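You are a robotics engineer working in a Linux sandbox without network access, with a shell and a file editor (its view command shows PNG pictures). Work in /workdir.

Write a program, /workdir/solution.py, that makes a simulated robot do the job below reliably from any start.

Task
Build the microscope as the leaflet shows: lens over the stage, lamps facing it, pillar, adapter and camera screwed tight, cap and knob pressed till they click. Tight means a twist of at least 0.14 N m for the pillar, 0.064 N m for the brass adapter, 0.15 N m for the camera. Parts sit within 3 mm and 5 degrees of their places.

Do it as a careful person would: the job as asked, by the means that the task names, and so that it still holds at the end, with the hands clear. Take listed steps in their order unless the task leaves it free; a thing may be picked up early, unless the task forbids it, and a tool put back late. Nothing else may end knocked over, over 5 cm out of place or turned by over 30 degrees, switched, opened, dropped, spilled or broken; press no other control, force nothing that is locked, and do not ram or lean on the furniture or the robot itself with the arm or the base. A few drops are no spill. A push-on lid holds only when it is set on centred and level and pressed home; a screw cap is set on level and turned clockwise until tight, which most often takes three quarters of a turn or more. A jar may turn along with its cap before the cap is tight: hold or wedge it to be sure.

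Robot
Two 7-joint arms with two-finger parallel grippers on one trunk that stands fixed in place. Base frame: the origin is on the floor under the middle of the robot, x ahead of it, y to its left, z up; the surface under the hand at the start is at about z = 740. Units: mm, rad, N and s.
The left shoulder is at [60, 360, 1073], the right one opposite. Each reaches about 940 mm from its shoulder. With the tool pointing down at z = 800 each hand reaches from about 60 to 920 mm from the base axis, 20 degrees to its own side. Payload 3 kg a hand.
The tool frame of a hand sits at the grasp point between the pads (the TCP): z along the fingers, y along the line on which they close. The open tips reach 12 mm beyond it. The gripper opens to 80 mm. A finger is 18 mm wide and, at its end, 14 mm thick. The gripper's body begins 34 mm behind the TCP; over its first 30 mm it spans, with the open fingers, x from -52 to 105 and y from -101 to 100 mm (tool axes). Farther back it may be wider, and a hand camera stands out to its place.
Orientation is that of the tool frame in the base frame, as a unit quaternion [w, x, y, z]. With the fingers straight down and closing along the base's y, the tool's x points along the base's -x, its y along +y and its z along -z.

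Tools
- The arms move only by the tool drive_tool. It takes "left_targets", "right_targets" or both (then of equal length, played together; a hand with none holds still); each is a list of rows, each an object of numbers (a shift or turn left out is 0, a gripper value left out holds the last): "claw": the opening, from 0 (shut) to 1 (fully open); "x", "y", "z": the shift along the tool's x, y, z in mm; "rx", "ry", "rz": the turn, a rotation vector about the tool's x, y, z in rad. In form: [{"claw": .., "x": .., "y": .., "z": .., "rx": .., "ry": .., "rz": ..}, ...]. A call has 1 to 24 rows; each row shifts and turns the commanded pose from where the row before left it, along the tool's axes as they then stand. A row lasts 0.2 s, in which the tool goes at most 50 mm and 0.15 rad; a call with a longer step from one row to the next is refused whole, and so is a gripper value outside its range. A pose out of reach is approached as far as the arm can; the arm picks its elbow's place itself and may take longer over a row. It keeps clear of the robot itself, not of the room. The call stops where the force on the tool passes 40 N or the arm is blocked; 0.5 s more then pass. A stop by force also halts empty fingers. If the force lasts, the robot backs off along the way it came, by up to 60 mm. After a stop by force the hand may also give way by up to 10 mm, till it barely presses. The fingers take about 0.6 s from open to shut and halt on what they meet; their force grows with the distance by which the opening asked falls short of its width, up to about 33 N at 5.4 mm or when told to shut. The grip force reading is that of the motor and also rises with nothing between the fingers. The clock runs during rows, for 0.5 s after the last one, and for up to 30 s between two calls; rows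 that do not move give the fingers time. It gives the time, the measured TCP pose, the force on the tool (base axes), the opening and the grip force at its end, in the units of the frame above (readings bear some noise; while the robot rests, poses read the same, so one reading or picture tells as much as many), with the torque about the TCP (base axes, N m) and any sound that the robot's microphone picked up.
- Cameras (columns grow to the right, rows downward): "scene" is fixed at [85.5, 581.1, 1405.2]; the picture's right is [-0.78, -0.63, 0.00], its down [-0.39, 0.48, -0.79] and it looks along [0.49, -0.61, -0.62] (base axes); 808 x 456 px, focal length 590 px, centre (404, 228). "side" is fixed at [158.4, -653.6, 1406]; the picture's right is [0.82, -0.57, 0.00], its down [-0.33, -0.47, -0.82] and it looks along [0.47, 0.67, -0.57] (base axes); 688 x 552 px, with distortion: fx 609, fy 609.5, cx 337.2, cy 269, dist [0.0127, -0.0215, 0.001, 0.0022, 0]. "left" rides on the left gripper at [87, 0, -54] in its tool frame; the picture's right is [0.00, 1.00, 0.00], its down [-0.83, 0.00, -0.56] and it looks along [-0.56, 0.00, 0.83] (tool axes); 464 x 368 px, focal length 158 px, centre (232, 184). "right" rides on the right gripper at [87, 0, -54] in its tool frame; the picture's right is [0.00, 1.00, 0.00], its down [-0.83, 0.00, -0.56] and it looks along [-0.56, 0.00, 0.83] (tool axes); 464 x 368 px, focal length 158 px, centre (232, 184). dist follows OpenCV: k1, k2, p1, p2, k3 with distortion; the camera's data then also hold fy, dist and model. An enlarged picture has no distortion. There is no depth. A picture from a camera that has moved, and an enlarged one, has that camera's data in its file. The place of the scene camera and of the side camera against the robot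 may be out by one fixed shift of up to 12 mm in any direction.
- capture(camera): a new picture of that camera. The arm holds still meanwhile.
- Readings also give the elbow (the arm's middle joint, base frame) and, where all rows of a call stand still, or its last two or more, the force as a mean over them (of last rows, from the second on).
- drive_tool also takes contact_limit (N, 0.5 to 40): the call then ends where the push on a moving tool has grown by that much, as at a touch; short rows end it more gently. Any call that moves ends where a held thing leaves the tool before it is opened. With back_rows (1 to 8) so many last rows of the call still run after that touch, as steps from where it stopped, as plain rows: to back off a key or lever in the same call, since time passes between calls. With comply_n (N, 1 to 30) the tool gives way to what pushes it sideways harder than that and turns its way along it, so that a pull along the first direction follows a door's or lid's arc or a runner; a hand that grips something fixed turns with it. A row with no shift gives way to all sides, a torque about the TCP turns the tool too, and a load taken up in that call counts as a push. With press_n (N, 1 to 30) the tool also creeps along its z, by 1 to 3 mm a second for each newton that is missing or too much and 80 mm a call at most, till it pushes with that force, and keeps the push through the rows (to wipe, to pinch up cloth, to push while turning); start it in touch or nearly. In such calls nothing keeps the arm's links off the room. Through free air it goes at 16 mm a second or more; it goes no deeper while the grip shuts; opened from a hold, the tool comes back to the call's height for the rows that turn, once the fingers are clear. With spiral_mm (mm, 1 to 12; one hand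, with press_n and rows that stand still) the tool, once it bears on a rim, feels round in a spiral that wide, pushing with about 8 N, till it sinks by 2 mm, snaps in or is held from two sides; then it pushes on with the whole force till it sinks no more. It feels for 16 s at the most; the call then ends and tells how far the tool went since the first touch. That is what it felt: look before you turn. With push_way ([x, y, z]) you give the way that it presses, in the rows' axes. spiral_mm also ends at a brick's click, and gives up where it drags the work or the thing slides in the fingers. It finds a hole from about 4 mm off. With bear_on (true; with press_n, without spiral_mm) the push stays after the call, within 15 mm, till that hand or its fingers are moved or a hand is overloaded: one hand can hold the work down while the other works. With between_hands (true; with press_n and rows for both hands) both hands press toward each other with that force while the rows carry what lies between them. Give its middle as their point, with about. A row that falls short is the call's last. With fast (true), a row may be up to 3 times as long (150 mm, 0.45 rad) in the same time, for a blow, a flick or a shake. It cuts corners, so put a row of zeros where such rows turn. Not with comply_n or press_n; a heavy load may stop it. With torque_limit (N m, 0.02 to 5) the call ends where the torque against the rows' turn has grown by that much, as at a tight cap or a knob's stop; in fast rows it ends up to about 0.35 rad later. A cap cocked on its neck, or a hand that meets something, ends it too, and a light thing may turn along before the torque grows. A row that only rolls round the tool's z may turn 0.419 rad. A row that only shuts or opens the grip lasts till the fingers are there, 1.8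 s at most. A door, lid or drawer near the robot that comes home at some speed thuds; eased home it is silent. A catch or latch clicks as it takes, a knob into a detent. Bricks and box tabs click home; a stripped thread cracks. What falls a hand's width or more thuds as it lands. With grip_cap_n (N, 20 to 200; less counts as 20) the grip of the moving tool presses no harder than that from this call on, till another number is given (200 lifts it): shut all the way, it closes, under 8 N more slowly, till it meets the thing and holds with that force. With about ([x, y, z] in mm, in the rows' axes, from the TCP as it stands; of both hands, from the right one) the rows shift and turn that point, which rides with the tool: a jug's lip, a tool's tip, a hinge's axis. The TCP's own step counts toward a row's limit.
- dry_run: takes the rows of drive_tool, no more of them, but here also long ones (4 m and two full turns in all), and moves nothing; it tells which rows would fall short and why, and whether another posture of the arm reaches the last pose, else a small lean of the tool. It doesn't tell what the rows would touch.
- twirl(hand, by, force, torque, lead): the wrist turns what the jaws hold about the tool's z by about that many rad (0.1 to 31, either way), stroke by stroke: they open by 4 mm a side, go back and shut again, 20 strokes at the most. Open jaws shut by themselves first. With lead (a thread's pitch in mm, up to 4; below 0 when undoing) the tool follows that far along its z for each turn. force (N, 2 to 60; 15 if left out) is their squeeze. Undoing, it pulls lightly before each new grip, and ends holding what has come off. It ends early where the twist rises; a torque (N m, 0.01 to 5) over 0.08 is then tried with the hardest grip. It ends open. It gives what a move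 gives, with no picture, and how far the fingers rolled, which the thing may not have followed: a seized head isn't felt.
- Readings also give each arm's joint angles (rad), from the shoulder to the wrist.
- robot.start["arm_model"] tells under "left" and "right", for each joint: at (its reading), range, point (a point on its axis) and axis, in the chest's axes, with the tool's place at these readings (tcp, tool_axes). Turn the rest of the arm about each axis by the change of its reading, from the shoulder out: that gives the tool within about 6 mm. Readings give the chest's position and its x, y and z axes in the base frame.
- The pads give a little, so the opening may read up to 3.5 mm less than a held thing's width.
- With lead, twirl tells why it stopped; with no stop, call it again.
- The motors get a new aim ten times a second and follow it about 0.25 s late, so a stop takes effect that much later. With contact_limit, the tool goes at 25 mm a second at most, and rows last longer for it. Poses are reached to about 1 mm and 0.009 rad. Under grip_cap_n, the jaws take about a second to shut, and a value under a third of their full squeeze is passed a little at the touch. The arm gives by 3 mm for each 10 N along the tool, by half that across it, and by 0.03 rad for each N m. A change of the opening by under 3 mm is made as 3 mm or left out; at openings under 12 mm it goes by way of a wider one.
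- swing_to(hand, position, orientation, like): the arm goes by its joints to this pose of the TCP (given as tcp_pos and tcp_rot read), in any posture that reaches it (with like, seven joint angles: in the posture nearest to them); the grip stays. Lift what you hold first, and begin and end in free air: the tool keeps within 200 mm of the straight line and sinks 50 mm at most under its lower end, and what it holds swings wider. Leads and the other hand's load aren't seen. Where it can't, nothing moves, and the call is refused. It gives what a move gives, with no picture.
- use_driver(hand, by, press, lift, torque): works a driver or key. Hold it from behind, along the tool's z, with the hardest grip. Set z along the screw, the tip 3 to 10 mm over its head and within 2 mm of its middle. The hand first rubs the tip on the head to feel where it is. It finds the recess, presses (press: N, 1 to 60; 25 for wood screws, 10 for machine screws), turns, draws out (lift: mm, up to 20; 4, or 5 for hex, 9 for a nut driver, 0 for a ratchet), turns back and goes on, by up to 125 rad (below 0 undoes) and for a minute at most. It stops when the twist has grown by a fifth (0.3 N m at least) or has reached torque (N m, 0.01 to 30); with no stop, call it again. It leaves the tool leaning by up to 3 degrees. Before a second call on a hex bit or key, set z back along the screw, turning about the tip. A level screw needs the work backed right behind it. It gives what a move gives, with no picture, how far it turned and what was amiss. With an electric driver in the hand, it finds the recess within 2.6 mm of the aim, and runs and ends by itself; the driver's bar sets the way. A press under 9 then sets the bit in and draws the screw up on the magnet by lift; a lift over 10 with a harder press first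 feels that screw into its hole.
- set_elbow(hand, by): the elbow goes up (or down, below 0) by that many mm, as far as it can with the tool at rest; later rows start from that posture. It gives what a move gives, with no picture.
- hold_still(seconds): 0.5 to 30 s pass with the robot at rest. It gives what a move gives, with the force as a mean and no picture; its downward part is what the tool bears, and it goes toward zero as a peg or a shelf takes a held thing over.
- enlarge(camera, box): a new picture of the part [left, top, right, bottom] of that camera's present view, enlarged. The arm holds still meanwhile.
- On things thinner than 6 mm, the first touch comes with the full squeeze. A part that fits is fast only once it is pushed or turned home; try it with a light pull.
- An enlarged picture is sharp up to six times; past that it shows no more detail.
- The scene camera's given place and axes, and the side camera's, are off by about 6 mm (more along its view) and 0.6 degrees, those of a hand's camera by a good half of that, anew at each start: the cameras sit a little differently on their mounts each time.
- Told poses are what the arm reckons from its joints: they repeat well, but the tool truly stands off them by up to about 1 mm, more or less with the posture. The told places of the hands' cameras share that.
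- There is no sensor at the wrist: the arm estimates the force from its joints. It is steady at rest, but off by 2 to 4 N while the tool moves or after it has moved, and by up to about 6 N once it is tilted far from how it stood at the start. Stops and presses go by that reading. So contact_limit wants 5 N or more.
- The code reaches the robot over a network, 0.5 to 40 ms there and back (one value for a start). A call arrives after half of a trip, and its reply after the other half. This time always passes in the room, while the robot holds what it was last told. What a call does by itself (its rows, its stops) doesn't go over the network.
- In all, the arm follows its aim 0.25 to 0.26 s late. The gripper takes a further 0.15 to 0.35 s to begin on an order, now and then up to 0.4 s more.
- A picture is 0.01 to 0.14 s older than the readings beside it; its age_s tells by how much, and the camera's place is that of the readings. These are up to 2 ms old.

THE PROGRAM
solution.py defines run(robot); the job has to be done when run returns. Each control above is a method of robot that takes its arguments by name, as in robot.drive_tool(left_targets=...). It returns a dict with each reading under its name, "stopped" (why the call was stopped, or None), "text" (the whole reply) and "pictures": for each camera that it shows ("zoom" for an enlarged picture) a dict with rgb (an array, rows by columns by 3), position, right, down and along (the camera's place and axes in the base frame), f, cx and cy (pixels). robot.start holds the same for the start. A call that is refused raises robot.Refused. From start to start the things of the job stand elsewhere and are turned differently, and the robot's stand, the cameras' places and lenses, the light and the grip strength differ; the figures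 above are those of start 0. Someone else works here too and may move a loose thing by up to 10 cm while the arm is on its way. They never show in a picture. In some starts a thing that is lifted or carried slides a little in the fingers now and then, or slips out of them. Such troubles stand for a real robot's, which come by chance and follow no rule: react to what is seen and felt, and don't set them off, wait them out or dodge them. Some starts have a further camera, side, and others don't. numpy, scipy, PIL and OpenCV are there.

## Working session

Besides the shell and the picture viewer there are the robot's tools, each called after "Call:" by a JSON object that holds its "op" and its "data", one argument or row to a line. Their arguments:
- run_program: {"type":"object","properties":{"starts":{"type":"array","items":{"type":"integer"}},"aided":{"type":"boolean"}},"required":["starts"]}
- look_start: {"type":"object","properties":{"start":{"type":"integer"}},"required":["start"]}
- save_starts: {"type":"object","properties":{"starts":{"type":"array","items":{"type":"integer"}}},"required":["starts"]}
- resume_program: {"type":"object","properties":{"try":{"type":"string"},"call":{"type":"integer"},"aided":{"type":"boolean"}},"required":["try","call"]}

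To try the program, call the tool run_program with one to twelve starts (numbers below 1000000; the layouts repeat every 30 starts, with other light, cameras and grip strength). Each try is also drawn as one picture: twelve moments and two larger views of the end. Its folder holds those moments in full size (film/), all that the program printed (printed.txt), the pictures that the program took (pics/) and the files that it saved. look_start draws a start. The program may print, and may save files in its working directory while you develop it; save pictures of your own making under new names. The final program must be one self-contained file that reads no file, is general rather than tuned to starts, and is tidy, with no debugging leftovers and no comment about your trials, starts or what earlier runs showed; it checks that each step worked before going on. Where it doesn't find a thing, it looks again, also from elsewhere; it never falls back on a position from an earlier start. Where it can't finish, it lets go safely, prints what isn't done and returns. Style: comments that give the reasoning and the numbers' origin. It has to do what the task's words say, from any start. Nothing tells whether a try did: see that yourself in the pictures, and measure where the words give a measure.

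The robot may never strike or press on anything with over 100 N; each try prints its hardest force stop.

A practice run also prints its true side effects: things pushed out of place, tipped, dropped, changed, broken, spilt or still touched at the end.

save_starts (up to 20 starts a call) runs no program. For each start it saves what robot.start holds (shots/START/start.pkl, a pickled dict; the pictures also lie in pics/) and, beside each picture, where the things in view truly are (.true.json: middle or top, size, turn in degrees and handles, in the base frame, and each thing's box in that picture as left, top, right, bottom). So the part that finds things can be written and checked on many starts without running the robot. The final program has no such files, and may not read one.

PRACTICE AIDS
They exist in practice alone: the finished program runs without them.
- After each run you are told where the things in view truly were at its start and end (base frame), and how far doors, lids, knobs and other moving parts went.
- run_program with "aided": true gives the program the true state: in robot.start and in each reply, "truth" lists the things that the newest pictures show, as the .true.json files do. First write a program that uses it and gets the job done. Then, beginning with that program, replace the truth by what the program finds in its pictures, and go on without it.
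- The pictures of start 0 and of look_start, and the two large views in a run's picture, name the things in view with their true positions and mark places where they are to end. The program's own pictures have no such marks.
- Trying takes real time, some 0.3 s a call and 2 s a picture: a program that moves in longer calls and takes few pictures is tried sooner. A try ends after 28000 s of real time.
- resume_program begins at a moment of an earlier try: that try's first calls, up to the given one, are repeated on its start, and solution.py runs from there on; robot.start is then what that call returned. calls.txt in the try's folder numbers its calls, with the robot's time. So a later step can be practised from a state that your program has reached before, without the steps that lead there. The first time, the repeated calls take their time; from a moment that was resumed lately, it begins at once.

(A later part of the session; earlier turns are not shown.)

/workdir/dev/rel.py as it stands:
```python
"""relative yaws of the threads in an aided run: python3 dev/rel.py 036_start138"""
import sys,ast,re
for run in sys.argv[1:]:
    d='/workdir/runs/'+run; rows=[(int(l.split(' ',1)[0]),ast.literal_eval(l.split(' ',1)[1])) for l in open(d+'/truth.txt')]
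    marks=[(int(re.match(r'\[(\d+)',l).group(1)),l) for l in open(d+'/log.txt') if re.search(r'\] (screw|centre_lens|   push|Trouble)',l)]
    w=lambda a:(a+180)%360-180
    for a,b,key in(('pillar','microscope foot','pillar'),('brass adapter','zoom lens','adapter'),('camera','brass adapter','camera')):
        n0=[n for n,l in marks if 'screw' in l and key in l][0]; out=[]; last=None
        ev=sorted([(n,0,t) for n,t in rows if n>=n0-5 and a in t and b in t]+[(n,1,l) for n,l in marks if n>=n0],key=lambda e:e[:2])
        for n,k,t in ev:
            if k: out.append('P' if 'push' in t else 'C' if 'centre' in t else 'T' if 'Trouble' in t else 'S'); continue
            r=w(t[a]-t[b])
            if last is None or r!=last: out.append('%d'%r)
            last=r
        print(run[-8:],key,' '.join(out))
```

```bash
cd /workdir; sed -n 1560,2080p final.py
```

```text
# ----------------------------------------------------------------------------
# Grips, and the ways to and from them
# ----------------------------------------------------------------------------

# Where each part can be taken: a point between the pads, the width there, the yaws of the closing line, and the tilts
# with which it can be built in from there. Most parts go in from straight above, so that they can be pressed and
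# turned. A lamp only drops in and may be held aslant; the sleeve is held from the side, as the pillar passes through.
# The focus arm would lock on the pillar if it were pushed at its ring, so it is put on by its collar or its knobs.
ASLANT = range(-75, 76, 15)
BITES = {
    DISC: [((0, 0, 8), 58, [0], [0])],
    KNOB: [((0, 0, 11), 21.7, [0], [0])],
    PILLAR: [((0, 0, 151), 25, [0], [0]), ((0, 0, 95), 25, [0], [])],
    SLEEVE: [((0, 0, 60), 36, [0], [-90, -75, 75, 90]), ((0, 0, 25), 36, [0], [])],
    FOCUS_ARM: [((0, 0, 20), 42, [0, 180], [0]), ((-37, 0, 16), 52, [0, 180], [30, 45]),
                ((-PILLAR_X - 24.2, 0, 9), 8.5, [90, 270], [])],
    CAP: [((0, 0, 10), 30, [0], [0])],
    LENS: [((0, 0, 63), 50, [0], [0]), ((0, 0, 40), 39.8, [0], []), ((0, 0, 22), 39.8, [0], [])],
    ADAPTER: [((0, 0, 19), 34, [0], [0]), ((0, 0, 6), 34, [0], [])],
    CAMERA: [((0, 0, 32), 44, [0], [0]), ((0, 0, 19), 44, [0], [])],
    LAMP: [((0, 0, 50), 17.5, [0, 180], ASLANT), ((0, 0, 23), 17.5, [0, 90, 180, 270], ASLANT)]}
# Bites from end to end, for when a part lies with its side against something: a point between the pads, and the length.
LENGTHWISE = {LAMP: ((0, 0, 30.5), 61), SLEEVE: ((10, 0, 35), 70), LENS: ((0, 0, 36.5), 73), ADAPTER: ((3, 0, 18), 36),
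              KNOB: ((0, 0, 8.5), 17), CAP: ((3, 0, 7), 14), CAMERA: ((0, 0, 23), 46), DISC: ((10, 0, 5.5), 11)}
LEAST_ROOM = 0.8  # between the open fingers and anything else; they have to reach to a millimetre from the ground
STEEPEST = 80 * DEG  # beyond this lean of the tool the wrist meets the table
STEEP = 35 * DEG     # up to this lean a pick-up is easy


class Grip:
    """A way to hold a part: the tool's pose in the part's frame."""

    def __init__(self, tool, width, tilt=0, cost=0.0, builds=False):
        self.lengthwise = abs(tool[2, 1]) > 0.7
        self.tool, self.width, self.tilt, self.builds = tool, width, tilt, builds
        self.cost = cost + 0.5 * self.lengthwise  # so held, a part can only be laid down again
        self.stands = abs(tilt) <= 60 and not self.lengthwise  # so held, it can be stood upright on the board


@functools.lru_cache(maxsize=None)
def grips(model):
    """Each bite with the tool tilted every 15 degrees about the closing line, and drawn back by up to 10 mm."""
    found, all_round = [], range(-165, 181, 15)
    bites = [(pose(point), *rest, all_round) for point, *rest in BITES[model]]
    if model in LENGTHWISE:  # for a round part one tilt stands for all
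        point, length = LENGTHWISE[model]
        bites.append((pose(point, turn(Y * 90 * DEG)), length, [90, 270], [], [0] if model.round else all_round))
    for frame, width, yaws, building, tilts in bites:
        _, hand, wanted = hand_shape(round(width + 2))
        for yaw, tilt, back in itertools.product(yaws, tilts, (0, 2.5, 5, 7.5, 10)):
            tool = frame @ pose(rotation=tool_axes(yaw * DEG, tilt * DEG)) @ pose(-back * Z)
            if (model.distance(apply(tool, hand)) - wanted).min() > 0:
                found.append(Grip(tool, width, tilt, 0.04 * abs(back - 4), tilt in building))
    return found


def twins(model, at):
    """The poses that can't be told from this one; a round part's first has its y level, for fingers to close along."""
    spins = [0.0]
    if model.round:
        spins = heading(at[2]) * (abs(at[2, 2]) < 0.99) + np.arange(0, 360, 15) * DEG
    return [at @ pose(model.middle, turn(Z * spin) @ same) @ pose(-model.middle)
            for same in model.alike for spin in spins]


class Dock:
    """A hand at a part. Its straight ways out, empty and loaded, end at a (pose, posture) in free air."""

    def __init__(self, hand, at, grip, opening, posture, empty, loaded, cost):
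        self.hand, self.at, self.grip, self.opening, self.posture, self.cost = hand, at, grip, opening, posture, cost
        self.empty, self.loaded = [way and (way[0][-1], way[1][-1]) for way in (empty, loaded)]


def find_dock(hand, part, at, grip, lift=True, also=()):
    """The dock for a part at a pose, or None if there is no room or no reach. The other hand is taken to be away."""
    tool, things = at @ grip.tool, hand.rig.known(but=[part]) + list(also)
    if any(np.less(pose_gap(tool, failed), (12, 0.4)).all() for failed in hand.mishaps):
        return None
    for spare in (14, 8):
        opening = min(grip.width + spare, FULL_OPENING)
        room, higher = hand.room([tool, shifted(tool, 8 * Z)], things, opening)
        if room >= LEAST_ROOM:
            break
    if room < LEAST_ROOM or hand.room([tool], things, grip.width)[0] < LEAST_ROOM:
        return None
    with_part, load = things + [Thing(part.name, part.model, at)], (part.model, inverse(grip.tool))
    up = at[:3, 2] if at[2, 2] > math.cos(5 * DEG) else Z  # a seat may lean a little
    for posture in hand.arm.solve([tool])[0]:
        if hand.arm_room([posture], things)[0] < 0:
            continue
        empty = (hand.way_out(tool, posture, -tool[:3, 2], with_part, opening)
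                 or hand.way_out(tool, posture, Z, with_part, opening))
        loaded = empty and lift and hand.way_out(tool, posture, up, things, grip.width, load)
        if empty and (loaded or not lift):
            # The ground is always near, so the room to the sides is judged a little higher up.
            cost = hand.arm.strain(posture) + 0.25 * max(0, 9 - higher) + 0.1 * (14 - spare)
            return Dock(hand, at, grip, opening, posture, empty, loaded, cost)
    return None


def docks(hand, part, options, wanted=lambda grip: True, lift=True, steepest=STEEPEST):
    """The docks for options (pose, grip, cost), the best first; each is worked out only when its turn may have come."""
    tools = np.reshape([at @ grip.tool for at, grip, _ in options], (-1, 4, 4))
    leans, widths = np.arccos(np.clip(-tools[:, 2, 2], -1, 1)), np.array([grip.width for _, grip, _ in options])
    hopeful = leans < steepest
    for width in set(widths[hopeful]):  # a few of the hand's points rule most of them out at little cost
        some, (_, points, room) = hopeful & (widths == width), hand_shape(round(min(width + 8, FULL_OPENING)))
        hopeful[some] = room_left(points[::23], room[::23], tools[some], hand.rig.known(but=[part])) >= LEAST_ROOM - 1
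    queue = [(cost + grip.cost + 0.8 * leans[i] + 0.2 * (1 - tools[i, 1, 1]), i, None)
             for i, (_, grip, cost) in enumerate(options) if hopeful[i]]
    heapq.heapify(queue)
    while queue:
        cost, i, dock = heapq.heappop(queue)
        if dock:
            yield dock
        elif wanted(options[i][1]):
            dock = find_dock(hand, part, *options[i][:2], lift)
            if dock:
                heapq.heappush(queue, (cost + max(0, dock.cost - 0.15), i, dock))


def pick_ups(hand, part, at, wanted=lambda grip: True, **limits):
    options = [(twin, grip, 0) for twin in twins(part.model, at) for grip in grips(part.model)]
    return docks(hand, part, options, wanted, **limits)


# ----------------------------------------------------------------------------
# Taking, putting down and handing over
# ----------------------------------------------------------------------------

TOUCH = 8.0  # N; the force reading is off by up to 4 N while the arm moves
HAND_BREADTH = 125.0  # how far the hand and its camera reach out from the fingers, with room to spare
GIVE = 0.4   # mm by which arm, pads and microscope give for each newton of push


def glance(bench, hand, part, shift, twist):
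    """Measure anew, from where the hand stands, a part that may be off by that much. Gives whether it was there."""
    hand.rig.rest()
    view, before = snap(hand, apply(part.pose, part.model.shell), 20), part.pose
    share, _ = fit_edges(part, [view], bench.scenery(), np.repeat([shift, twist], 3), (2 * shift + 1, 2, *FINE))
    if share < 0.8 * SURE:
        part.pose = before
    return share >= 0.8 * SURE


def approach(bench, part, dock):
    """Bring the fingers to the part, after a last look: it may have been moved while the arm was on its way."""
    hand = dock.hand
    hand.back_off()
    hand.grip(dock.opening)
    hand.mishaps.append(dock.at @ dock.grip.tool)  # till it has gone well
    hand.travel(*dock.empty)
    if not glance(bench, hand, part, 1.2, min(0.02, 0.6 / part.model.radius)):
        raise Trouble(f"the {part.name} is not where it was")
    if hand.other.held is part:
        hand.other.hold = inverse(hand.other.pose) @ part.pose
    tool = part.pose @ dock.grip.tool
    hand.move(shifted(dock.empty[0], (tool - dock.at @ dock.grip.tool)[:3, 3]))
    hand.move(tool, contact_limit=TOUCH)
    if pose_gap(hand.pose, tool)[0] > 3:
        if not hand.other.held:  # another part may have been moved here
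            search_bench(bench, but=part)
        raise Trouble(f"the fingers met something on their way to the {part.name}")


def take(bench, part, dock):
    hand, giver = dock.hand, dock.hand.other
    part.pose = dock.at
    if giver.held is part:
        giver.hold = inverse(giver.pose) @ part.pose
    approach(bench, part, dock)
    # The closing pads draw the part to their middle.
    hold = inverse(hand.pose) @ part.pose
    hold[1, 3] -= apply(hold, dock.grip.tool[:3, 3])[1]
    hand.shut_on(dock.grip.width)
    if not -4.5 < hand.width - dock.grip.width < 2:  # the pads give by up to 3.5 mm
        hand.grip(dock.opening)
        raise Trouble(f"the fingers closed on something other than the {part.name}")
    hand.held, hand.hold, hand.dock, giver.held = part, hold, dock, None
    hand.mishaps.pop()


def lift_clear(hand):
    hand.move(shifted(hand.aim, 10 * Z), step=5)
    hand.move(shifted(hand.aim, (hand.dock.loaded[0][2, 3] - hand.aim[2, 3]) * Z), step=25)


def check_hold(bench, hand):
    """Measure how the part lies in the fingers. Gives whether it has slid so far that the grip is another one.

    Between the pads it is freest to slide along them and to pivot about the closing line."""
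    part, tool, dock = hand.held, hand.pose, hand.dock
    model, expected = part.model, part.pose
    lever = part.middle - tool[:3, 3]
    shifts = [np.r_[axis * size, 0, 0, 0] for axis, size in zip(tool[:3, :3].T, (2, 1, 2))]
    turns = [np.r_[np.cross(axis, lever), axis] * size for axis, size in zip(tool[:3, :3].T, (0.02, 0.05, 0.02))]
    spread = np.transpose(shifts + turns)
    hand.rig.rest()
    views = [snap(hand, apply(expected, model.shell), 20)]
    share, _ = fit_edges(part, views, bench.scenery(), spread, (4, 2.5, *FINE))
    if share < SURE + 0.2:
        guesses = [tool @ pose(slide, turn(Y * angle * DEG)) @ hand.hold
                   for angle in range(-72, 73, 8) for slide in (0 * Z, 7 * Z, 7 * X, -7 * X)]
        views.append(snap(hand, apply(expected, model.shell), 20 + 0.5 * model.radius))
        share = bench.best_fit(part, [part.pose] + guesses, views, spread)
    if share < (0.8 if model.alike_poses(part.pose, expected, 3, 0.06) else 1.05) * SURE:
        part.pose = expected
        raise Trouble(f"it doesn't show how the {part.name} lies in the fingers")
    hand.hold = inverse(tool) @ part.pose
    if model.alike_poses(hand.hold, inverse(dock.grip.tool), 3.5, 0.06):
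        return False
    builds = dock.grip.builds and model.twist(hand.hold[:3, :3], dock.grip.tool[:3, :3].T) < 15 * DEG
    dock.grip = Grip(inverse(hand.hold), dock.grip.width, builds=builds)
    return True


def carry(hand, options, preferred=lambda dock: True):
    """Bring the held part over the best of the options for a dock, a preferred one if it is among the first."""
    hand.other.park()
    found, again = itertools.tee(docks(hand, hand.held, options))
    dock = next(filter(preferred, itertools.islice(found, 60)), None) or next(again, None)
    if not dock:
        raise Trouble(f"there is no way to put the {hand.held.name} in its place")
    hand.dock = dock
    hand.mishaps.append(dock.at @ dock.grip.tool)
    hand.travel(*dock.loaded)
    hand.mishaps.pop()
    return dock


def push(hand, axis, force):
    """Press against the axis by position; press_n would leave the robot's aim at a depth that it doesn't tell.
    The arm bends aside under the push and would shove the foot, so its aim gives way to that, by 0.3 mm a newton."""
    hand.move(hand.aim, linger=2)
    unloaded, start, across = hand.read("mean force"), hand.pose, np.eye(3) - np.outer(axis, axis)
    for _ in range(6):
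        felt = hand.read("mean force") - unloaded
        missing, aside = force - felt @ axis, across @ (0.3 * felt - (hand.pose - start)[:3, 3])
        if missing < 3 and np.linalg.norm(aside) < 1.2:
            break
        hand.move(shifted(hand.aim, 0.8 * aside - axis * GIVE * np.clip(missing, 0, 12)), linger=3)


def release_seated(hand, opening):
    """Open the fingers on a part that is on its mate. A lens that is free to rock in its ring as they open may
    kick, which undoes the threads, so the optics are pressed flat on the ring till then."""
    eased, rocks = hand.aim, hand.held and hand.held.model in OPTICS
    if rocks:
        with contextlib.suppress(Bump):
            push(hand, -eased[:3, 2], 1.5 * TOUCH)
    hand.release(opening)
    if rocks:
        hand.move(eased)


def let_go(hand, release=Hand.release):
    hand.move(hand.pose, linger=1)  # aiming at where it stands eases the arm
    release(hand, hand.dock.opening)
    hand.back_off(-hand.aim[:3, 2])


def put_down(hand, spots):
    """Rest the held part at one of the (pose, cost), if it can be so that it is easy to take up again, and feel for
    the ground. If it has slid in, so that the fingertips would come down first, it is let go a little higher."""
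    def handy(dock):
        return any(next(pick_ups(either, part, dock.at, lambda grip: grip.stands or passed and not grip.lengthwise,
                                 steepest=STEEP if passed else STEEPEST), None) for either in (hand, hand.other))

    part, passed = hand.held, hand.held.model is LAMP  # a lamp is turned upright by passing it to the other hand
    dock = carry(hand, [(shifted(at, 6 * high * Z), hand.dock.grip, cost + 2 * high)
                        for at, cost in spots for high in (0, 1)], handy)
    tool = dock.at @ inverse(hand.hold)
    if not hand.move(shifted(tool, 8 * Z), step=5, contact_limit=TOUCH):
        hand.move(shifted(tool, -7 * Z), step=2, contact_limit=0.75 * TOUCH)
    let_go(hand)


def free_spots(bench, part, down=-Z):
    """Places on the bare board for the part with that side down, near and roomy ones first. Each is a list of the
    poses, 30 degrees apart about the upright, in which it is clear of other things."""
    model, board, step, most = part.model, WORK_BOARD.solids[0], 3, 40
    grid = np.dstack(np.meshgrid(*[np.arange(-half, half, step) for half in board.half[:2]], board.half[2:]))
    grid = apply(board.frame, grid)
    ground = apply(bench.board.pose, grid)
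    # Lifted a little, points tell where something is nearer to them than the board is.
    free = np.min([thing.distance(ground + 7 * Z, 10) for thing in bench.rig.known(but=[part])], axis=0) > 6
    gaps = np.minimum(step * cv2.distanceTransform(free.astype(np.uint8), cv2.DIST_L2, 3), most)
    reach, poses, rooms = math.ceil(model.radius / step) + 2, [], []
    for yaw in range(0, 360, 30):
        attitude = turn(Z * yaw * DEG) @ shortest_turn(down, -Z)
        shell = (model.shell - model.middle) @ attitude.T
        outline = cv2.convexHull(np.round(shell[:, :2] / step).astype(np.int32) + reach)
        shadow = cv2.dilate(cv2.fillConvexPoly(np.zeros((2 * reach + 1,) * 2, np.uint8), outline, 1), None)
        rooms.append(cv2.erode(gaps, shadow, borderType=cv2.BORDER_CONSTANT, borderValue=0)[::6, ::6].ravel())
        poses.append(pose(-attitude @ model.middle - shell[:, 2].min() * Z, attitude))
    grid, ground, rooms = grid[::6, ::6].reshape(-1, 3), ground[::6, ::6].reshape(-1, 3), np.transpose(rooms)
    costs = (np.linalg.norm(ground - part.middle, axis=1) + 6 * (most - rooms.max(1))
             + 100 * ((grid[:, 0] > 60) & (np.abs(grid[:, 1]) < 180)))  # beside the pillar the hand has little room
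    return [[bench.board.pose @ shifted(poses[k], grid[i]) for k in np.argsort(-rooms[i], kind="stable")
             if rooms[i, k] > max(2, rooms[i].max() - 12)]
            for i in np.argsort(costs) if rooms[i].max() > 2 and not bench.behind_foot(ground[i])]


def gap_between(thing, model, at):
    return thing.distance(apply(at, model.shell), 2 * HAND_BREADTH).min()


def lay_aside(bench, hand, clear_of=()):
    """Put the held part down in a free place: upright if it stands, else on a side, else as it hangs from fingers
    that point down. It goes a hand's breadth from the things whose way it is in; the tall pillar also from the foot."""
    part, spots = hand.held, []
    sides = [Y, -Y, -X] if part.model is LAMP else [-Z] if part.model is FOCUS_ARM else [-Z, X, -X]
    clear_of = [*clear_of, bench.foot] if part.model is PILLAR else clear_of
    hand.back_off()
    for rank, down in enumerate(sides + [hand.hold[2, :3]]):
        free = [spot for spot in free_spots(bench, part, down)
                if all(gap_between(thing, part.model, spot[0]) > HAND_BREADTH + 10 for thing in clear_of)]
        for i, spot in enumerate(free[:16] + free[16::8]):
            cost = 1.5 * min(rank, 1) + 3 * (rank == len(sides)) + 0.05 * i
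            spots += [(at, cost + hand.rig.random.uniform(0, 0.4)) for at in spot]  # so that a second try differs
    put_down(hand, spots)


def drag_ways(bench, part):
    """Directions all round and along the leaflet, each with a twist; sliding, a part turns easily. A round part on
    its side would roll from under the fingers, unless it goes straight along its axis."""
    axis, along = part.pose[:3, 2], bench.leaflet.pose[:3, 1]
    if part.model.round and abs(axis[2]) < 0.5:
        return [(unit(axis * (sign, sign, 0)), 0) for sign in (1, -1)]
    twists = [0] if part.model.round else [0, 0.6, -0.6]
    return [(way, twist) for twist in twists for way in (along, -along, *circle(12))]


def find_drag(bench, part):
    """A dock for the fingertips on top of a part that lies too close to others to be gripped, and the shortest level
    motion after which it could be. As dragging is rough, the motion goes a little farther."""
    model, at, things = part.model, part.pose, bench.rig.known(but=[part])
    shell = apply(at, model.shell)
    offs = np.linalg.norm((shell - part.middle)[:, :2], axis=1)
    top = np.append(part.middle[:2], shell[offs < offs.min() + 12, 2].max() + 5)
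    presses = [(at, Grip(inverse(at) @ pose(top, tool_axes(yaw * DEG, tilt * DEG)) @ pose(-TIP * Z), 0), abs(tilt) / 5)
               for yaw in range(-90, 91, 15) for tilt in (0, 15, -15, 30)]
    presses = [dock for hand in nearer_hands(bench.rig, top) for dock in docks(hand, part, presses, lift=False)]
    for length, (way, twist) in itertools.product((8, 20, 40, 65, 100, 135, 170, 210, 260), drag_ways(bench, part)):
        def motion(share):
            return pose(top + share * (length + 15) * way, turn(share * twist * Z)) @ pose(-top)

        path = np.array([motion(share) @ at for share in np.linspace(0, 1, 12 + length // 10)])
        room = room_left(model.shell + 3 * at[2, :3], 0.0, path, things)  # lifted, so that the ground doesn't count
        x, y, _ = apply(inverse(bench.table.pose) @ motion(1), top)
        on_table = min(x - TABLE.low[0], TABLE.high[1] - y) > model.radius
        if room.min() < min(room[0], 1.5) - 1.5 or not on_table or not presses or abs(twist) > length / 60:
            continue
        enough = motion(length / (length + 15)) @ at
        if any(next(pick_ups(hand, part, enough, steepest=STEEP), None) for hand in bench.rig.hands):
            for dock in presses:
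                hand, tools = dock.hand, path @ dock.grip.tool
                postures = hand.arm.follow(dock.posture, tools) if hand.room(tools, things, 0).min() > 1 else None
                if postures is not None and hand.arm_room(postures, things).min() > 1:
                    return dock, motion(1)
    return None


def drag(bench, part, dock, motion):
    """The pads grip better than the board does, so a part that they press on slides along with them."""
    hand, dock.opening = dock.hand, 0
    hand.other.park()
    approach(bench, part, dock)
    hand.move(shifted(hand.aim, -10 * Z), step=2, contact_limit=0.75 * TOUCH)
    hand.move(shifted(hand.aim, -GIVE * TOUCH * Z))
    under = inverse(hand.pose) @ part.pose
    hand.move(motion @ hand.aim, step=3, contact_limit=3 * TOUCH)
    hand.aim, part.pose = hand.pose, hand.pose @ under
    hand.back_off()
    hand.grip(FULL_OPENING)


def fits_beside(grip, other):
    """Whether two hands can hold a part with these grips, and open."""
    shapes = [hand_shape(round(g.width + 10)) for g in (grip, other)]
    between = inverse(grip.tool) @ other.tool
    return all((model.distance(apply(t, points)) - wanted).min() > 3
               for (model, _, _), (_, points, wanted), t in zip(shapes, shapes[::-1], (between, inverse(between))))


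def find_meeting(bench, giver, part, grip, other):
    """Docks for both hands at a part in the air. The tools form a V, low over the board in case the part falls."""
    taker, things = giver.other, bench.rig.known(but=[part])
    across = unit(grip.tool[:3, 2] - other.tool[:3, 2])
    down = unit(grip.tool[:3, 2] + other.tool[:3, 2] - 0.01 * np.cross(across, np.cross(across, grip.tool[:3, 0])))
    level = (np.column_stack([giver.sign * X, -giver.sign * Y, -Z]) @ np.array([np.cross(across, down), across, down]))
    options = np.array(list(itertools.product((-70, 10), (-200, -100, 0, 100), (130, 190, 250, 310),
                                              (0, -0.3, 0.3), (0, -0.5, -1.0, 0.4), (0, -0.4, 0.4))))
    places = apply(bench.board.pose, options[:, :3])
    costs = options[:, 2] / 150 + np.abs(places[:, 1]) / 200 + np.abs(options[:, 3:]).sum(1) * 0.6
    order = np.argsort(costs)[:500]
    rotations = Rotation.from_rotvec(options[order, 3:]).as_matrix() @ level
    ats = np.array(list(map(pose, places[order], rotations))) @ pose(-part.model.middle)
    found = []
    for batch in np.array_split(np.arange(len(ats)), 5):
        for hand, g in ((taker, other), (giver, grip)):
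            room = hand.room(ats[batch] @ g.tool, things, g.width + 14, (part.model, inverse(g.tool)))
            batch = batch[room >= FREE_AIR + 3]
            postures = dict(zip(batch, hand.arm.solve(ats[batch] @ g.tool)))
            batch = batch[[bool(postures[i]) for i in batch]]
        for i in batch:
            at = ats[i]
            taking = find_dock(taker, part, at, other, False, giver.body(at @ grip.tool, postures[i][0], grip.width))
            giving = taking and find_dock(giver, part, at, grip, False,
                                          taker.body(at @ other.tool, taking.posture, other.width))
            if giving:
                strain = giver.arm.strain(giving.posture) + taker.arm.strain(taking.posture)
                found.append((costs[order[i]] + strain, giving, taking))
            if len(found) == 6:
                break
        if found:
            return min(found, key=lambda entry: entry[0])[1:]
    return None


def hand_over(bench, giving, taking):
    giver, part = giving.hand, giving.hand.held
    giver.travel(giving.at @ giving.grip.tool, giving.posture)
    if check_hold(bench, giver):
        raise Trouble(f"the {part.name} has slid in the fingers")
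    giver.move(giving.at @ inverse(giver.hold))
    take(bench, part, taking)
    giver.release(giving.opening)
    giver.move(shifted(giver.aim, (giving.empty[0] - giving.at @ giving.grip.tool)[:3, 3]), step=20)
    giver.park()


# ----------------------------------------------------------------------------
# The leaflet's steps
# ----------------------------------------------------------------------------

RIDERS = (FOCUS_ARM, *OPTICS)  # the focus arm swings freely about the pillar, and the optics with it
# Heights over the seat at which these may be left to slide home, where the hand can't go any lower.
SLIDES = {SLEEVE: (0, 10, 20, 30), LAMP: (0, 3, 6), FOCUS_ARM: (0, 49, 52, 55)}


class Step:
    """A part and its seat in the frame of its mate. Entry is the height over the seat at which the two first meet.

    Click is the force that presses the part home. A thread is (length, turns, push, twist): the part is turned with
    that push till the twist has grown by that much."""

    def __init__(self, part, mate, seat, entry, click=None, thread=None):
        self.part, self.mate, self.offset, self.entry, self.click, self.thread = part, mate, seat, entry, click, thread
        self.free = part.model.round or bool(thread)  # it may sit at any yaw
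        # Under this height it can be let go: the focus arm with half its collar on, the others with little to fall.
        self.caught = entry - 25 if part.model is FOCUS_ARM else min(entry - 2, 30)
        self.fast = False  # it has clicked or come tight
        self.turned = 0.0  # how far it has been screwed on

    @property
    def seat(self):
        return self.mate.pose @ self.offset

    def seat_near(self, at):
        """The seat, turned to the yaw of the given pose if that is free."""
        seat = self.seat
        return pose(seat[:3, 3], shortest_turn(at[:3, 2], seat[:3, 2]) @ at[:3, :3]) if self.free else seat

    def likely(self):
        """The poses in which the part may be found on its mate."""
        places = [(0, yaw) for yaw in ([0] if self.part.model.round else range(-45, 46, 9))]
        if self.part.model is FOCUS_ARM:  # it may stick anywhere on its way down
            places += itertools.product(range(8, 89, 8), (0, -8, 8))
        return [self.seat @ pose(height * Z, turn(Z * yaw * DEG)) for height, yaw in places]

    def places(self, grip):
        """Options for docks at the seat. On the focus arm the pads close across the arm, so that they centre it."""
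        model, seat = self.part.model, self.seat
        yaws = range(0, 360, 15) if self.free else [0]
        if self.free and model in RIDERS:
            yaws = 90 - heading(grip.tool[:3, 1]) / DEG + np.array([0, 180])
        return [(seat @ pose(height * Z, turn(Z * yaw * DEG)), grip, 0.4 * i)
                for yaw in yaws for i, height in enumerate(SLIDES.get(model, [0])) if grip.builds]

    def misfit(self):
        """How the part lies to its seat: off the axis, above it, and the angle. The focus arm's swing is left out."""
        model, seat = self.part.model, self.seat
        off = max((inverse(seat) @ twin for twin in twins(model, self.part.pose)), key=lambda t: t[2, 2])
        angle = angle_between(off[:3, 2], Z) if self.free or model is FOCUS_ARM else pose_gap(np.eye(4), off)[1]
        shift = apply(off, model.middle * Z) - model.middle * Z
        return math.hypot(shift[0], shift[1]), shift[2], angle

    def engaged(self):
        """Whether the part is on its mate, if perhaps not home."""
        aside, above, angle = self.misfit()
        return aside < 3 + self.part.model.radius * angle / 2 and -4 < above < self.caught and angle < 8 * DEG


def leaflet_steps(bench):
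    """The leaflet's order. The seats follow from the parts' sizes, the threads' turns from their length and pitch.

    The lens turns in its ring unless it is pushed down, by 0.011 N m for each newton: 27 N hold it against
    0.3 N m, twice what the camera needs, and beyond that it slips, which spares the threads."""
    foot, part = bench.foot, {p.name: p for p in bench.parts}
    lamps = sorted((p for p in bench.parts if p.model is LAMP), key=lambda p: 0 if p.pose is None else -p.middle[1])
    pillar = part["pillar"]
    return [Step(part["disc"], foot, pose(-4.7 * Z), 4.7),
            *[Step(lamp, foot, pose((0, side * SOCKET_Y, 1.5), turn(-side * 90 * DEG * Z)), 13.5)
              for lamp, side in zip(lamps, (1, -1))],
            Step(part["knob"], foot, pose((*SHAFT, 2)), 9, click=18),
            Step(pillar, foot, pose((PILLAR_X, 0, 4)), 11.6, thread=(6, 4, 8, 0.3)),
            Step(part["sleeve"], pillar, np.eye(4), 178),
            Step(part["focus arm"], pillar, pose(70 * Z), 108),
            Step(part["cap"], pillar, pose(170 * Z), 8, click=20),
            Step(part["lens"], part["focus arm"], pose((-PILLAR_X, 0, RING_TOP - 55)), 55),
            Step(part["adapter"], part["lens"], pose(67 * Z), 6, thread=(2, 3, 27, 0.18)),
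            Step(part["camera"], part["adapter"], pose(30 * Z), 6, thread=(2, 3, 27, 0.18))]


# ----------------------------------------------------------------------------
# Getting a part into a grip from which it can be built in
# ----------------------------------------------------------------------------
```

```bash
cd /workdir; sed -n 2080,2600p final.py
```

```text
def pick_up(bench, part, dock):
    dock.hand.other.park()
    take(bench, part, dock)
    lift_clear(dock.hand)
    check_hold(bench, dock.hand)
    return dock.hand


def with_either_hand(bench, part, way):
    """The first plan that the way gives for a hand, the nearer hand first."""
    return next(filter(None, map(way, nearer_hands(bench.rig, part.middle))), None)


def any_pick_up(bench, part):
    return with_either_hand(bench, part, lambda hand: next(pick_ups(hand, part, part.pose, steepest=60 * DEG), None))


def neighbours(bench, part):
    """The loose parts within a hand's breadth of it, the nearest first."""
    gaps = {other: gap_between(part, other.model, other.pose) for other in bench.loose(but=[part])}
    return sorted((other for other, gap in gaps.items() if gap < HAND_BREADTH), key=gaps.get)


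def in_the_way(bench, part):
    """The neighbours without any one of which the part could be picked up."""
    for other in neighbours(bench, part):
        other.astray = True
        freed, other.astray = any_pick_up(bench, part), False
        if freed:
            yield other


def remove_one(bench, part, others):
    """Lay the first of the others that can be picked up well away from the part. Gives whether there was one."""
    for other in others:
        locate(bench, other)
        if dock := any_pick_up(bench, other):
            lay_aside(bench, pick_up(bench, other, dock), clear_of=[part])
            return True
    return False


def make_room(bench, part):
    """Lift the part to a freer place; else a neighbour that is in the way; else drag the part; else at least thin
    out its neighbours. Gives whether there was anything to do."""
    if dock := any_pick_up(bench, part):
        lay_aside(bench, pick_up(bench, part, dock))
    elif not remove_one(bench, part, in_the_way(bench, part)):
        if plan := find_drag(bench, part):
            drag(bench, part, *plan)
        else:
            return remove_one(bench, part, neighbours(bench, part))
    return True


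def clear_behind_foot(bench):
    """Move the parts that the pillar would shut in, the larger ones first while there is most room for them."""
    for part in sorted(bench.parts, key=lambda p: -p.model.radius):
        if part in bench.fixed or part.model is PILLAR:
            continue
        if part.pose is None or bench.behind_foot(part.middle):
            locate(bench, part)
            if bench.behind_foot(part.middle) and make_room(bench, part):
                locate(bench, part)


def fetch(bench, step):
    """Take the part with a grip from which it can be built in: at once if it lies well, else after standing it
    upright on the board, else by passing it to the other hand, if need be after making room for one of these.
    Gives the hand that has it."""
    part, model = step.part, step.part.model

    @functools.lru_cache(maxsize=None)
    def builds(hand, grip):
        return grip.builds and any(find_dock(hand, part, at, grip) for at, _, _ in step.places(grip)
                                   if (at @ grip.tool)[2, 2] < -math.cos(STEEPEST))

    def at_once(hand, at):
        return next(pick_ups(hand, part, at, functools.partial(builds, hand)), None)

    def by_standing(hand):
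        def handy(spot):  # those of its poses from which either hand can go on
            good = [at for at in spot[:1 if model.round else None] if at_once(hand, at) or at_once(hand.other, at)]
            return spot if good and model.round else good

        spots = filter(None, map(handy, free_spots(bench, part)[:40]))
        picks = pick_ups(hand, part, part.pose, lambda grip: grip.stands)
        picks = list({dock.grip: dock for dock in list(itertools.islice(picks, 8))[::-1]}.values())[::-1]
        for spot in itertools.islice(spots, 8 if picks else 0):
            for dock in picks:
                if next(docks(hand, part, [(at, dock.grip, 0) for at in spot]), None):
                    return dock, [(at, 0) for at in spot]

    @functools.lru_cache(maxsize=None)
    def partners(hand, tilt, grip):
        """The best grips for the other hand to take over with, tilted that far at most."""
        if grip.lengthwise:
            return []
        spins = [pose(rotation=turn(Z * yaw * DEG)) for yaw in (range(0, 360, 90) if step.free else [0])]
        owns = sorted((own for own in grips(model) if own.builds and abs(own.tilt) <= tilt),
                      key=lambda own: own.cost + abs(own.tilt) / 60)
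        found = ((spin, own) for own in owns for spin in spins
                 if fits_beside(grip, Grip(spin @ own.tool, own.width)) and builds(hand.other, own))
        return list(itertools.islice(found, 3))

    def by_passing(tilt, hand):
        picks = pick_ups(hand, part, part.pose, functools.partial(partners, hand, tilt), steepest=STEEP)
        for dock in itertools.islice(picks, 5):
            for spin, own in partners(hand, tilt, dock.grip):
                if meeting := find_meeting(bench, hand, part, dock.grip, Grip(spin @ own.tool, own.width)):
                    meeting[1].at, meeting[1].grip = meeting[1].at @ spin, own
                    return dock, meeting

    first, seat = functools.partial(with_either_hand, bench, part), Thing("seat", model, step.seat)
    for _ in range(6):
        builds.cache_clear()  # things have moved since the last round
        partners.cache_clear()
        if not first(lambda hand: any(builds(hand, grip) for grip in grips(model))):
            if not remove_one(bench, seat, neighbours(bench, seat)):
                break
        elif dock := first(lambda hand: at_once(hand, part.pose)):
            return pick_up(bench, part, dock)
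        elif model is not LAMP and (plan := first(by_standing)):  # a lamp would have to balance on its plug
            put_down(pick_up(bench, part, plan[0]), plan[1])
        elif plan := first(functools.partial(by_passing, 0)) or first(functools.partial(by_passing, 90)):
            hand = pick_up(bench, part, plan[0])
            hand_over(bench, *plan[1])
            return hand.other
        elif not make_room(bench, part):
            break
        locate(bench, part)
    raise no_way(bench, part)


def no_way(bench, part):
    """With nothing else left, the ways that have failed get another chance."""
    for hand in bench.rig.hands:
        hand.mishaps.clear()
    return Trouble(f"there is no way to take the {part.name}")


def regrip(bench, step):
    """Take a part that is on its mate already, to press or turn it home; if it can be, with a grip that gets there."""
    part = step.part
    for anyhow, hand in itertools.product((False, True), nearer_hands(bench.rig, part.middle)):
        for dock in pick_ups(hand, part, part.pose, lambda grip: grip.builds, lift=False):
            if anyhow or find_dock(hand, part, step.seat_near(dock.at), dock.grip, lift=False):
                hand.other.park()
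                take(bench, part, dock)
                return hand
    raise no_way(bench, part)


# ----------------------------------------------------------------------------
# Putting a part in, pressing it and screwing it tight
# ----------------------------------------------------------------------------

HOVER = 14.0  # how far over its mate a part is held while both are measured
SHORT = 20 * DEG  # a stroke that ends sooner has met the twist at once


def seat_in_sight(bench, hand, step):
    """The seat as the hand's camera shows it. One view of a small part serves for this moment only."""
    mate, known = step.mate, step.mate.pose
    bench.refit(mate, [snap(hand, apply(step.seat, circle(8) * 15 + step.entry * Z), 35)])
    seat = step.seat_near(step.part.pose)
    if mate is not bench.foot:
        mate.pose = known
    return seat


def insert(bench, hand, step):
    """Line the held part up over its mate by sight, and lower it by feel."""
    part, over = step.part, pose((step.entry + HOVER) * Z)
    for _ in range(5):
        dock = carry(hand, step.places(hand.dock.grip))
        if check_hold(bench, hand):
            continue
        depth = step.thread[0] if step.thread else (inverse(step.seat) @ dock.at)[2, 3]
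        hand.move(step.seat_near(dock.at) @ over @ inverse(hand.hold))
        if step.thread:  # begin with a long stroke, so that the thread has caught before the fingers open
            hand.follow(arc(hand, part.pose, stroke_ends(hand, dock.at)[1]))
        for _ in range(3):
            if slid := check_hold(bench, hand):
                break
            seat = seat_in_sight(bench, hand, step)
            error, _ = pose_gap(part.pose, seat @ over)
            hand.move(seat @ over @ inverse(hand.hold))
            if error < 3:
                break
        if not slid and lower(hand, step, seat, depth):
            return
        hand.back_off()
    raise Trouble(f"the {part.name} does not go in")


def lower(hand, step, seat, depth):
    """Lower the part till it is that high over its seat, or till it clicks. Where it bears on a rim, feel for the
    hole. Gives whether it got there."""
    axis, clicks = seat[:3, 2], hand.rig.clicks

    def there():
        step.fast |= bool(step.click) and hand.rig.clicks > clicks
        off = (inverse(seat) @ step.part.pose)[:3, 3]
        return step.fast if step.click else -3 < off[2] - depth < 2 and math.hypot(off[0], off[1]) < 5

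    for force in (step.click or TOUCH) + np.array([0, 5, 0]):
        # Aim a little too deep, so that the touch ends the move, unless the fingers would meet something there.
        drop = (inverse(seat) @ hand.aim @ hand.hold)[2, 3] - depth + (0 if step.part.model in SLIDES else 2.5)
        hand.move(shifted(hand.aim, -axis * drop), step=4, contact_limit=TOUCH)
        if there():
            break
        if not hand.drive([{}] * 3, hand.pose, press_n=float(force), spiral_mm=4,
                          push_way=(-axis @ hand.aim[:3, :3]).tolist()):
            # With no stop the robot goes on aiming as deep as it pressed.
            hand.move(shifted(hand.aim, axis * GIVE * force), linger=2)
            hand.aim = hand.pose
        if there():
            break
    return there()


def arc(hand, frame, angle, advance=0.0):
    """The tool's path as it turns about a frame's z (anticlockwise) and sinks along it."""
    count = max(1, math.ceil(abs(angle) / ROW_TURN))
    return [frame @ pose(-Z * advance * share, turn(Z * angle * share)) @ inverse(frame) @ hand.aim
            for share in np.arange(1, count + 1) / count]


def turning_opening(hand):
    """The camera's corners need the full opening to pass between the fingers."""
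    return hand.dock.grip.width + 10 if hand.held.model.round else FULL_OPENING


def stroke_ends(hand, at):
    """How far the hand is to turn about the part's axis, clockwise (below 0) and back. On the focus arm the pads
    have to open and shut more across the arm than along it, or they would send it swinging."""
    things, grip, model, ends = hand.rig.known(but=[hand.held]), hand.dock.grip, hand.held.model, []
    low, high = hand.arm.low[6] + 0.1, hand.arm.high[6] - 0.1  # of the wrist's roll
    facing = wrap(heading((at @ grip.tool)[:3, 1]) - math.pi / 2, math.pi) if model in RIDERS else 0
    for way in (-1, 1):
        span = (45 if model in RIDERS else 90) * DEG - way * facing
        angles, q = way * np.linspace(0, max(span, 0), 10), hand.posture
        tools = [at @ pose(rotation=turn(Z * angle)) @ grip.tool for angle in angles]
        room = np.minimum(*[hand.room(tools, things, width) for width in (turning_opening(hand), grip.width)])
        ends.append(0.0)
        for angle, tool, gap in zip(angles, tools, room):
            q = hand.arm.follow(q, [tool]) if gap > 3 else None
            if q is None or hand.arm_room(q, things)[0] < 5 or not low < q[0, 6] < high:
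                break
            q, ends[-1] = q[0], angle
    return ends


def screw(bench, hand, step):
    """Turn the part on in light strokes till the thread's turns are done, and then tight in short, firm ones.

    The torque reading is rough: one stroke in seven stops without cause, and one in three misses the twist. So the
    signs are counted. Three early stops show the thread's end as well as the number of turns does, and two more,
    from firm strokes, that it is tight."""
    part, (length, turns, force, twist) = step.part, step.thread
    frame = pose(part.pose[:3, 3], step.seat_near(part.pose)[:3, :3])
    axis, whole = frame[:3, 2], turns * 2 * math.pi
    low, high = stroke_ends(hand, frame)
    if high - low < 2 * SHORT:
        raise Trouble(f"there is no room to turn the {part.name}")
    held, yaw, signs, most = inverse(frame) @ hand.pose, 0.0, 0, max(step.turned, whole) + whole
    while signs < 5:
        if step.turned > most:
            raise Trouble(f"the {part.name} does not come tight")
        if yaw - low < SHORT:
            frame, yaw = grip_anew(bench, hand, frame, yaw, low, high)
            held = hand.dock.grip.tool
        signs = max(signs, 3 * (step.turned > whole + 0.5))
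        firm, stop = signs >= 3, None
        with contextlib.suppress(Bump):  # the push and the jolt of a stroke may add up to the robot's limit
            if firm:
                push(hand, axis, force)
            else:
                hand.move(shifted(hand.aim, -axis * GIVE * 5))
            stroke = min(yaw - low, 2 * SHORT if firm else math.pi)
            pivot = pose((hand.aim @ inverse(held))[:3, 3], frame[:3, :3])  # the arm's bend doesn't turn along
            stop = hand.follow(arc(hand, pivot, -stroke, length * stroke / whole), torque_limit=twist if firm else 0.3)
        now = inverse(frame) @ hand.pose @ inverse(held)
        done = wrap(yaw - heading(now[:3, 0]) - 2) + 2
        if stop is not None:
            signs = signs + (firm or done < SHORT) if stop else max(signs - 1, 0)
        if step.turned < whole:
            frame = shifted(frame, -axis * length * done / whole)
        yaw, step.turned = yaw - done, step.turned + max(done, 0.05)
        with contextlib.suppress(Bump):  # unloaded and back on the axis, but no higher than the pads have slid down
            hand.move(frame @ pose(min(now[2, 3], 0) * Z, turn(Z * yaw)) @ held, linger=1)
    step.fast = True


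def grip_anew(bench, hand, frame, yaw, low, high):
    """Let go at that yaw about the frame's z, turn back and take hold again. Gives the new frame and yaw.

    Once let go, a part on the focus arm may swing aside and spin, and the open fingers would sweep it away. So the
    hand goes over it first, and brings it back afterward. Along the arm, only the whole foot can have shifted."""
    part, grip, drift = hand.held, hand.dock.grip, np.zeros(3)
    release_seated(hand, turning_opening(hand))
    if part.model in RIDERS:
        sight_rider(bench, hand, part)
        drift = frame[:3, :2] @ apply(inverse(frame), part.middle)[:2]
        drift *= np.linalg.norm(drift) > 1.5  # less is within the error of one view
    faces = heading((inverse(frame) @ part.pose)[:3, 0])
    start = high if part.model.round else low + SHORT + (faces - low - SHORT) % (math.pi / 2)
    there, turned = shifted(frame, drift), pose(rotation=turn(Z * start)) @ grip.tool
    if drift.any():
        hand.move(shifted(hand.aim, drift))
    hand.follow(arc(hand, there, start - yaw))
    hand.move(there @ turned)
    hand.shut_on(grip.width)
    if not -4.5 < hand.width - grip.width < 3:
        raise Trouble(f"the fingers missed the {part.name}")
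    hand.held, hand.hold = part, inverse(grip.tool)
    if drift.any():
        along = bench.foot.pose[:3, 0]
        frame = shifted(frame, along * (drift @ along))
        hand.move(frame @ turned, step=2)
    return frame, start


def sight_rider(bench, hand, part):
    """Measure a part on the focus arm between the open fingers; the lamps stop it within 15 mm to either side."""
    hand.rig.rest()
    model, before, spread = part.model, part.pose, (2.5, 2.5, 1.5, 0.02, 0.02, 0.06)
    views = [snap(hand, apply(before, model.shell), 25)]
    if fit_edges(part, views, bench.scenery(), spread, (6, 2, *FINE))[0] < SURE + 0.15:
        guesses = [model.changed(before, np.r_[bench.foot.pose[:3, 1] * aside, before[:3, 2] * yaw * DEG])
                   for aside in range(-15, 16, 5) for yaw in ([0] if model.round else range(-45, 45, 15))]
        if bench.best_fit(part, [part.pose] + guesses, views, spread) < 0.8 * SURE:
            part.pose = before
            raise Trouble(f"the {part.name} has swung out of the fingers")


# ----------------------------------------------------------------------------
# The job
# ----------------------------------------------------------------------------

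TRIES = 9


def swing_of(bench):
    """The angle about the pillar by which the focus arm's ring is off the stage."""
    ring = apply(inverse(bench.foot.pose) @ bench.focus_arm.pose, (-PILLAR_X, 0, RING_TOP))
    return math.atan2(-ring[1], PILLAR_X - ring[0])


def carry_riders(bench, motion):
    """Follow a motion of the focus arm with all that is built on it."""
    for rider in {*bench.fixed, bench.focus_arm}:
        if rider.model in RIDERS:
            rider.pose = motion @ rider.pose


def hang_focus_arm(bench, swing):
    """Follow the focus arm to its place at that swing. A measured tilt is too rough to turn a thread about, so it
    takes the one that the play of its collar gives it: 1.1 mm over the collar's height of 33.5 mm."""
    collar = bench.foot.pose @ pose((PILLAR_X, 0, 74), turn(Z * swing))
    carry_riders(bench, collar @ pose((0.55, 0, 0.6), turn(-Y * 1.1 / 33.5)) @ inverse(bench.focus_arm.pose))


def centre_lens(bench, hand):
    """Swing the focus arm over the stage by the part that is still in the fingers."""
    pivot, angle = bench.focus_arm.pose[:3, 3], swing_of(bench)
    if abs(angle) * PILLAR_X > 0.6:
        motion = pose(pivot, turn(-angle * Z)) @ pose(-pivot)
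        carry_riders(bench, motion)
        hand.move(motion @ hand.pose, step=2, linger=2)


def measure_swing(bench, hand):
    """Find how far the focus arm has swung. The lamps stop the lens at about ten degrees; only if the arm isn't
    within that is it sought all round, in wider pictures, and then measured again."""
    arm = bench.focus_arm
    for border, reach in ((18, 15), (90, 96), (18, 15)):
        views, foot_views = close_ups(hand, arm, border, also=bench.foot)
        bench.refit(bench.foot, foot_views)
        before = arm.pose
        guesses = [before @ pose(rotation=turn(Z * angle * DEG)) for angle in range(-reach, reach + 1, 3)]
        share = bench.best_fit(arm, guesses, views, (1.5, 1.5, 1, 0.015, 0.015, 0.02))
        swing, arm.pose = swing_of(bench), before
        if share > SURE:
            hang_focus_arm(bench, swing)
            if reach == 15:
                return
    raise Trouble("the focus arm is not on the pillar as it should be")


def survey(bench, hand):
    """After trouble, the foot may have been shoved and the focus arm swung."""
    bench.refit(bench.foot, close_ups(hand, bench.foot, 40), shoves=(7, 15, 24, 34, 45))
    if bench.focus_arm in bench.fixed:
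        measure_swing(bench, hand)


def fault(bench, step, attempt):
    """What is amiss with a step, if anything. The task allows 3 mm and 5 degrees. Each part that goes on the focus arm
    swings it a little, so it is centred closely only with the last, at first to half of what is allowed."""
    part, (aside, above, angle) = step.part, step.misfit()
    if aside > 2.5 or abs(above) > 2.5 or angle > 4.5 * DEG:
        return f"the {part.name} is not in its place"
    if (step.click or step.thread) and not step.fast:
        return f"the {part.name} is not fast"
    allowed = 5 if part.model is not CAMERA else 1.4 if attempt < 3 else 2.2
    if part.model in RIDERS and abs(swing_of(bench)) * PILLAR_X > allowed:
        return "the lens is not over the stage"
    return None


def inspect(bench, hand, step, attempt):
    """Look at the part on its mate from two sides."""
    part, model = step.part, step.part.model
    if model in RIDERS:
        measure_swing(bench, hand)
    if pose_gap(part.pose, step.seat_near(part.pose))[0] > 6 and model is not FOCUS_ARM:  # it has slid or swung there
        part.pose = step.seat_near(part.pose)
    views, mate_views = close_ups(hand, part, also=step.mate)
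    bench.refit(step.mate, mate_views)
    if bench.best_fit(part, [part.pose, step.seat_near(part.pose)], views,
                      np.repeat([2, min(0.05, 2 / model.radius)], 3)) < SURE:
        raise Trouble(f"the {part.name} does not show in its place")
    aside, above, angle = step.misfit()
    print(f"The {part.name} is {aside:.1f} mm aside, {above:.1f} mm above and {angle / DEG:.1f} degrees off its seat.")
    if amiss := fault(bench, step, attempt):
        raise Trouble(amiss)
    if model.round:  # its yaw doesn't show, and its tilt is known better from its seat
        part.pose = pose(part.middle, step.seat[:3, :3]) @ pose(-model.middle)
    elif model is FOCUS_ARM:
        hang_focus_arm(bench, swing_of(bench))


def fit_part(bench, step):
    """Put the part in, or go on with it where it is on its mate already. Gives the hand that did it."""
    part, again = step.part, step.engaged()
    if again:
        if step.thread:  # a thread holds it straight
            part.pose = pose(part.middle, step.seat_near(part.pose)[:3, :3]) @ pose(-part.model.middle)
        hand = regrip(bench, step)
    else:
        step.fast, step.turned, hand = False, 0.0, fetch(bench, step)
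        insert(bench, hand, step)
    try:
        if step.thread and not step.fast:
            screw(bench, hand, step)
        elif again and not step.fast and not lower(hand, step, step.seat_near(part.pose), 0):
            raise Trouble(f"the {part.name} does not go home")
        if part.model in RIDERS:
            with contextlib.suppress(Bump):  # the inspection will tell what has come of it
                centre_lens(bench, hand)
    finally:
        let_go(hand, release_seated)
    if part.model in SLIDES:
        part.pose = step.seat_near(part.pose)
    return hand


def build_in(bench, step, attempt):
    """Do a step and check it. One that was done before is only checked."""
    part, hand = step.part, nearer_hands(bench.rig, step.seat[:3, 3])[0]
    if part in bench.fixed:
        bench.fixed.remove(part)
    else:
        if attempt:
            survey(bench, hand)
        part.likely = step.likely()
        locate(bench, part)
        if fault(bench, step, attempt):
            hand = fit_part(bench, step)
    inspect(bench, hand, step, attempt)
    part.margin = 1.0
    bench.fixed.append(part)
    for either in bench.rig.hands:
        either.mishaps.clear()


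def free_hands(bench, steps):
    """After trouble: leave a part that is on its mate there, and put any other down; at last just where it is."""
    for hand, step in itertools.product(bench.rig.hands, steps):
        if hand.held is step.part and step.mate in bench.fixed and step.engaged():
            let_go(hand, release_seated)
        for _ in range(3):
            if hand.held is step.part:
                with contextlib.suppress(Trouble):
                    lay_aside(bench, hand)
        if hand.held is step.part:
            hand.move(shifted(hand.aim, (TABLE_HEIGHT - hand.aim[2, 3]) * Z), step=5, contact_limit=TOUCH)
            let_go(hand)


def persist(bench, steps, work):
    """Try the work, with empty hands, till it goes without trouble. Gives whether it did."""
    for attempt in range(TRIES):
        try:
            free_hands(bench, steps)
            work(attempt)
            return True
        except Trouble as trouble:
            print(f"Trouble: {trouble}.")
    return False


def run(robot):
    bench = Bench(Rig(robot))
    if not persist(bench, [], functools.partial(explore, bench)):
        print("Not done: the kit was not found, and nothing was built.")
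        return
    steps = leaflet_steps(bench)
    # The lamps only stand in their sockets, where a swinging lens may hit them, so they get a second look at the end.
    for step in steps + [step for step in steps if step.part.model in (LAMP, CAMERA)]:
        if step.part.model is PILLAR:
            persist(bench, steps, lambda _: clear_behind_foot(bench))
        if not persist(bench, steps, functools.partial(build_in, bench, step)):
            break
    persist(bench, steps, lambda _: [hand.park() for hand in bench.rig.hands])
    left = [step.part.name for step in steps if step.part not in bench.fixed]
    print(f"Not done: {', '.join(left)}." if left else "The microscope is built.")
```

```bash
cd /workdir; ls runs/*/truth.txt | tr '\n' ' '; echo; python3 dev/rel.py $(ls runs/04*/truth.txt | xargs -n1 dirname | xargs -n1 basename) 2>&1 | cut -c1-220 | tail -60
```

```text
runs/036_start122/truth.txt runs/036_start133/truth.txt runs/036_start135/truth.txt runs/036_start138/truth.txt runs/044_start155/truth.txt runs/044_start161/truth.txt runs/044_start167/truth.txt runs/044_start173/truth.txt runs/044_start175/truth.txt runs/044_start181/truth.txt 
start155 pillar 63 S P P 68 C C P S P 67 P P P P P P P P P P P P P P C P 66 S P 67 P P P P P P P P P P P P P P C P T C P T
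start155 adapter -114 S P 154 P 63 P -27 P -115 P 153 P 66 P -29 P -119 P 152 P 64 P -25 P -100 P -108 P P C P -115 S P -114 P P -115 P -114 P -115 P -114 P -115 P -114 P -115 P P -114 P -115 P -114 P P C P T C P T
start155 camera -155 S P 105 P 16 P -71 P -156 P 119 P 30 P -59 P -150 P 121 P 33 P -54 P -141 P -149 P P C P -167 T C P T
start161 pillar 91 S P P 92 T T T T T T T T T
Traceback (most recent call last):
  File "/workdir/dev/rel.py", line 8, in <module>
    n0=[n for n,l in marks if 'screw' in l and key in l][0]; out=[]; last=None
       ~~~~~~~~~~~~~~~~~~~~~~~~~~~~~~~~~~~~~~~~~~~~~~~~~^^^
IndexError: list index out of range
```

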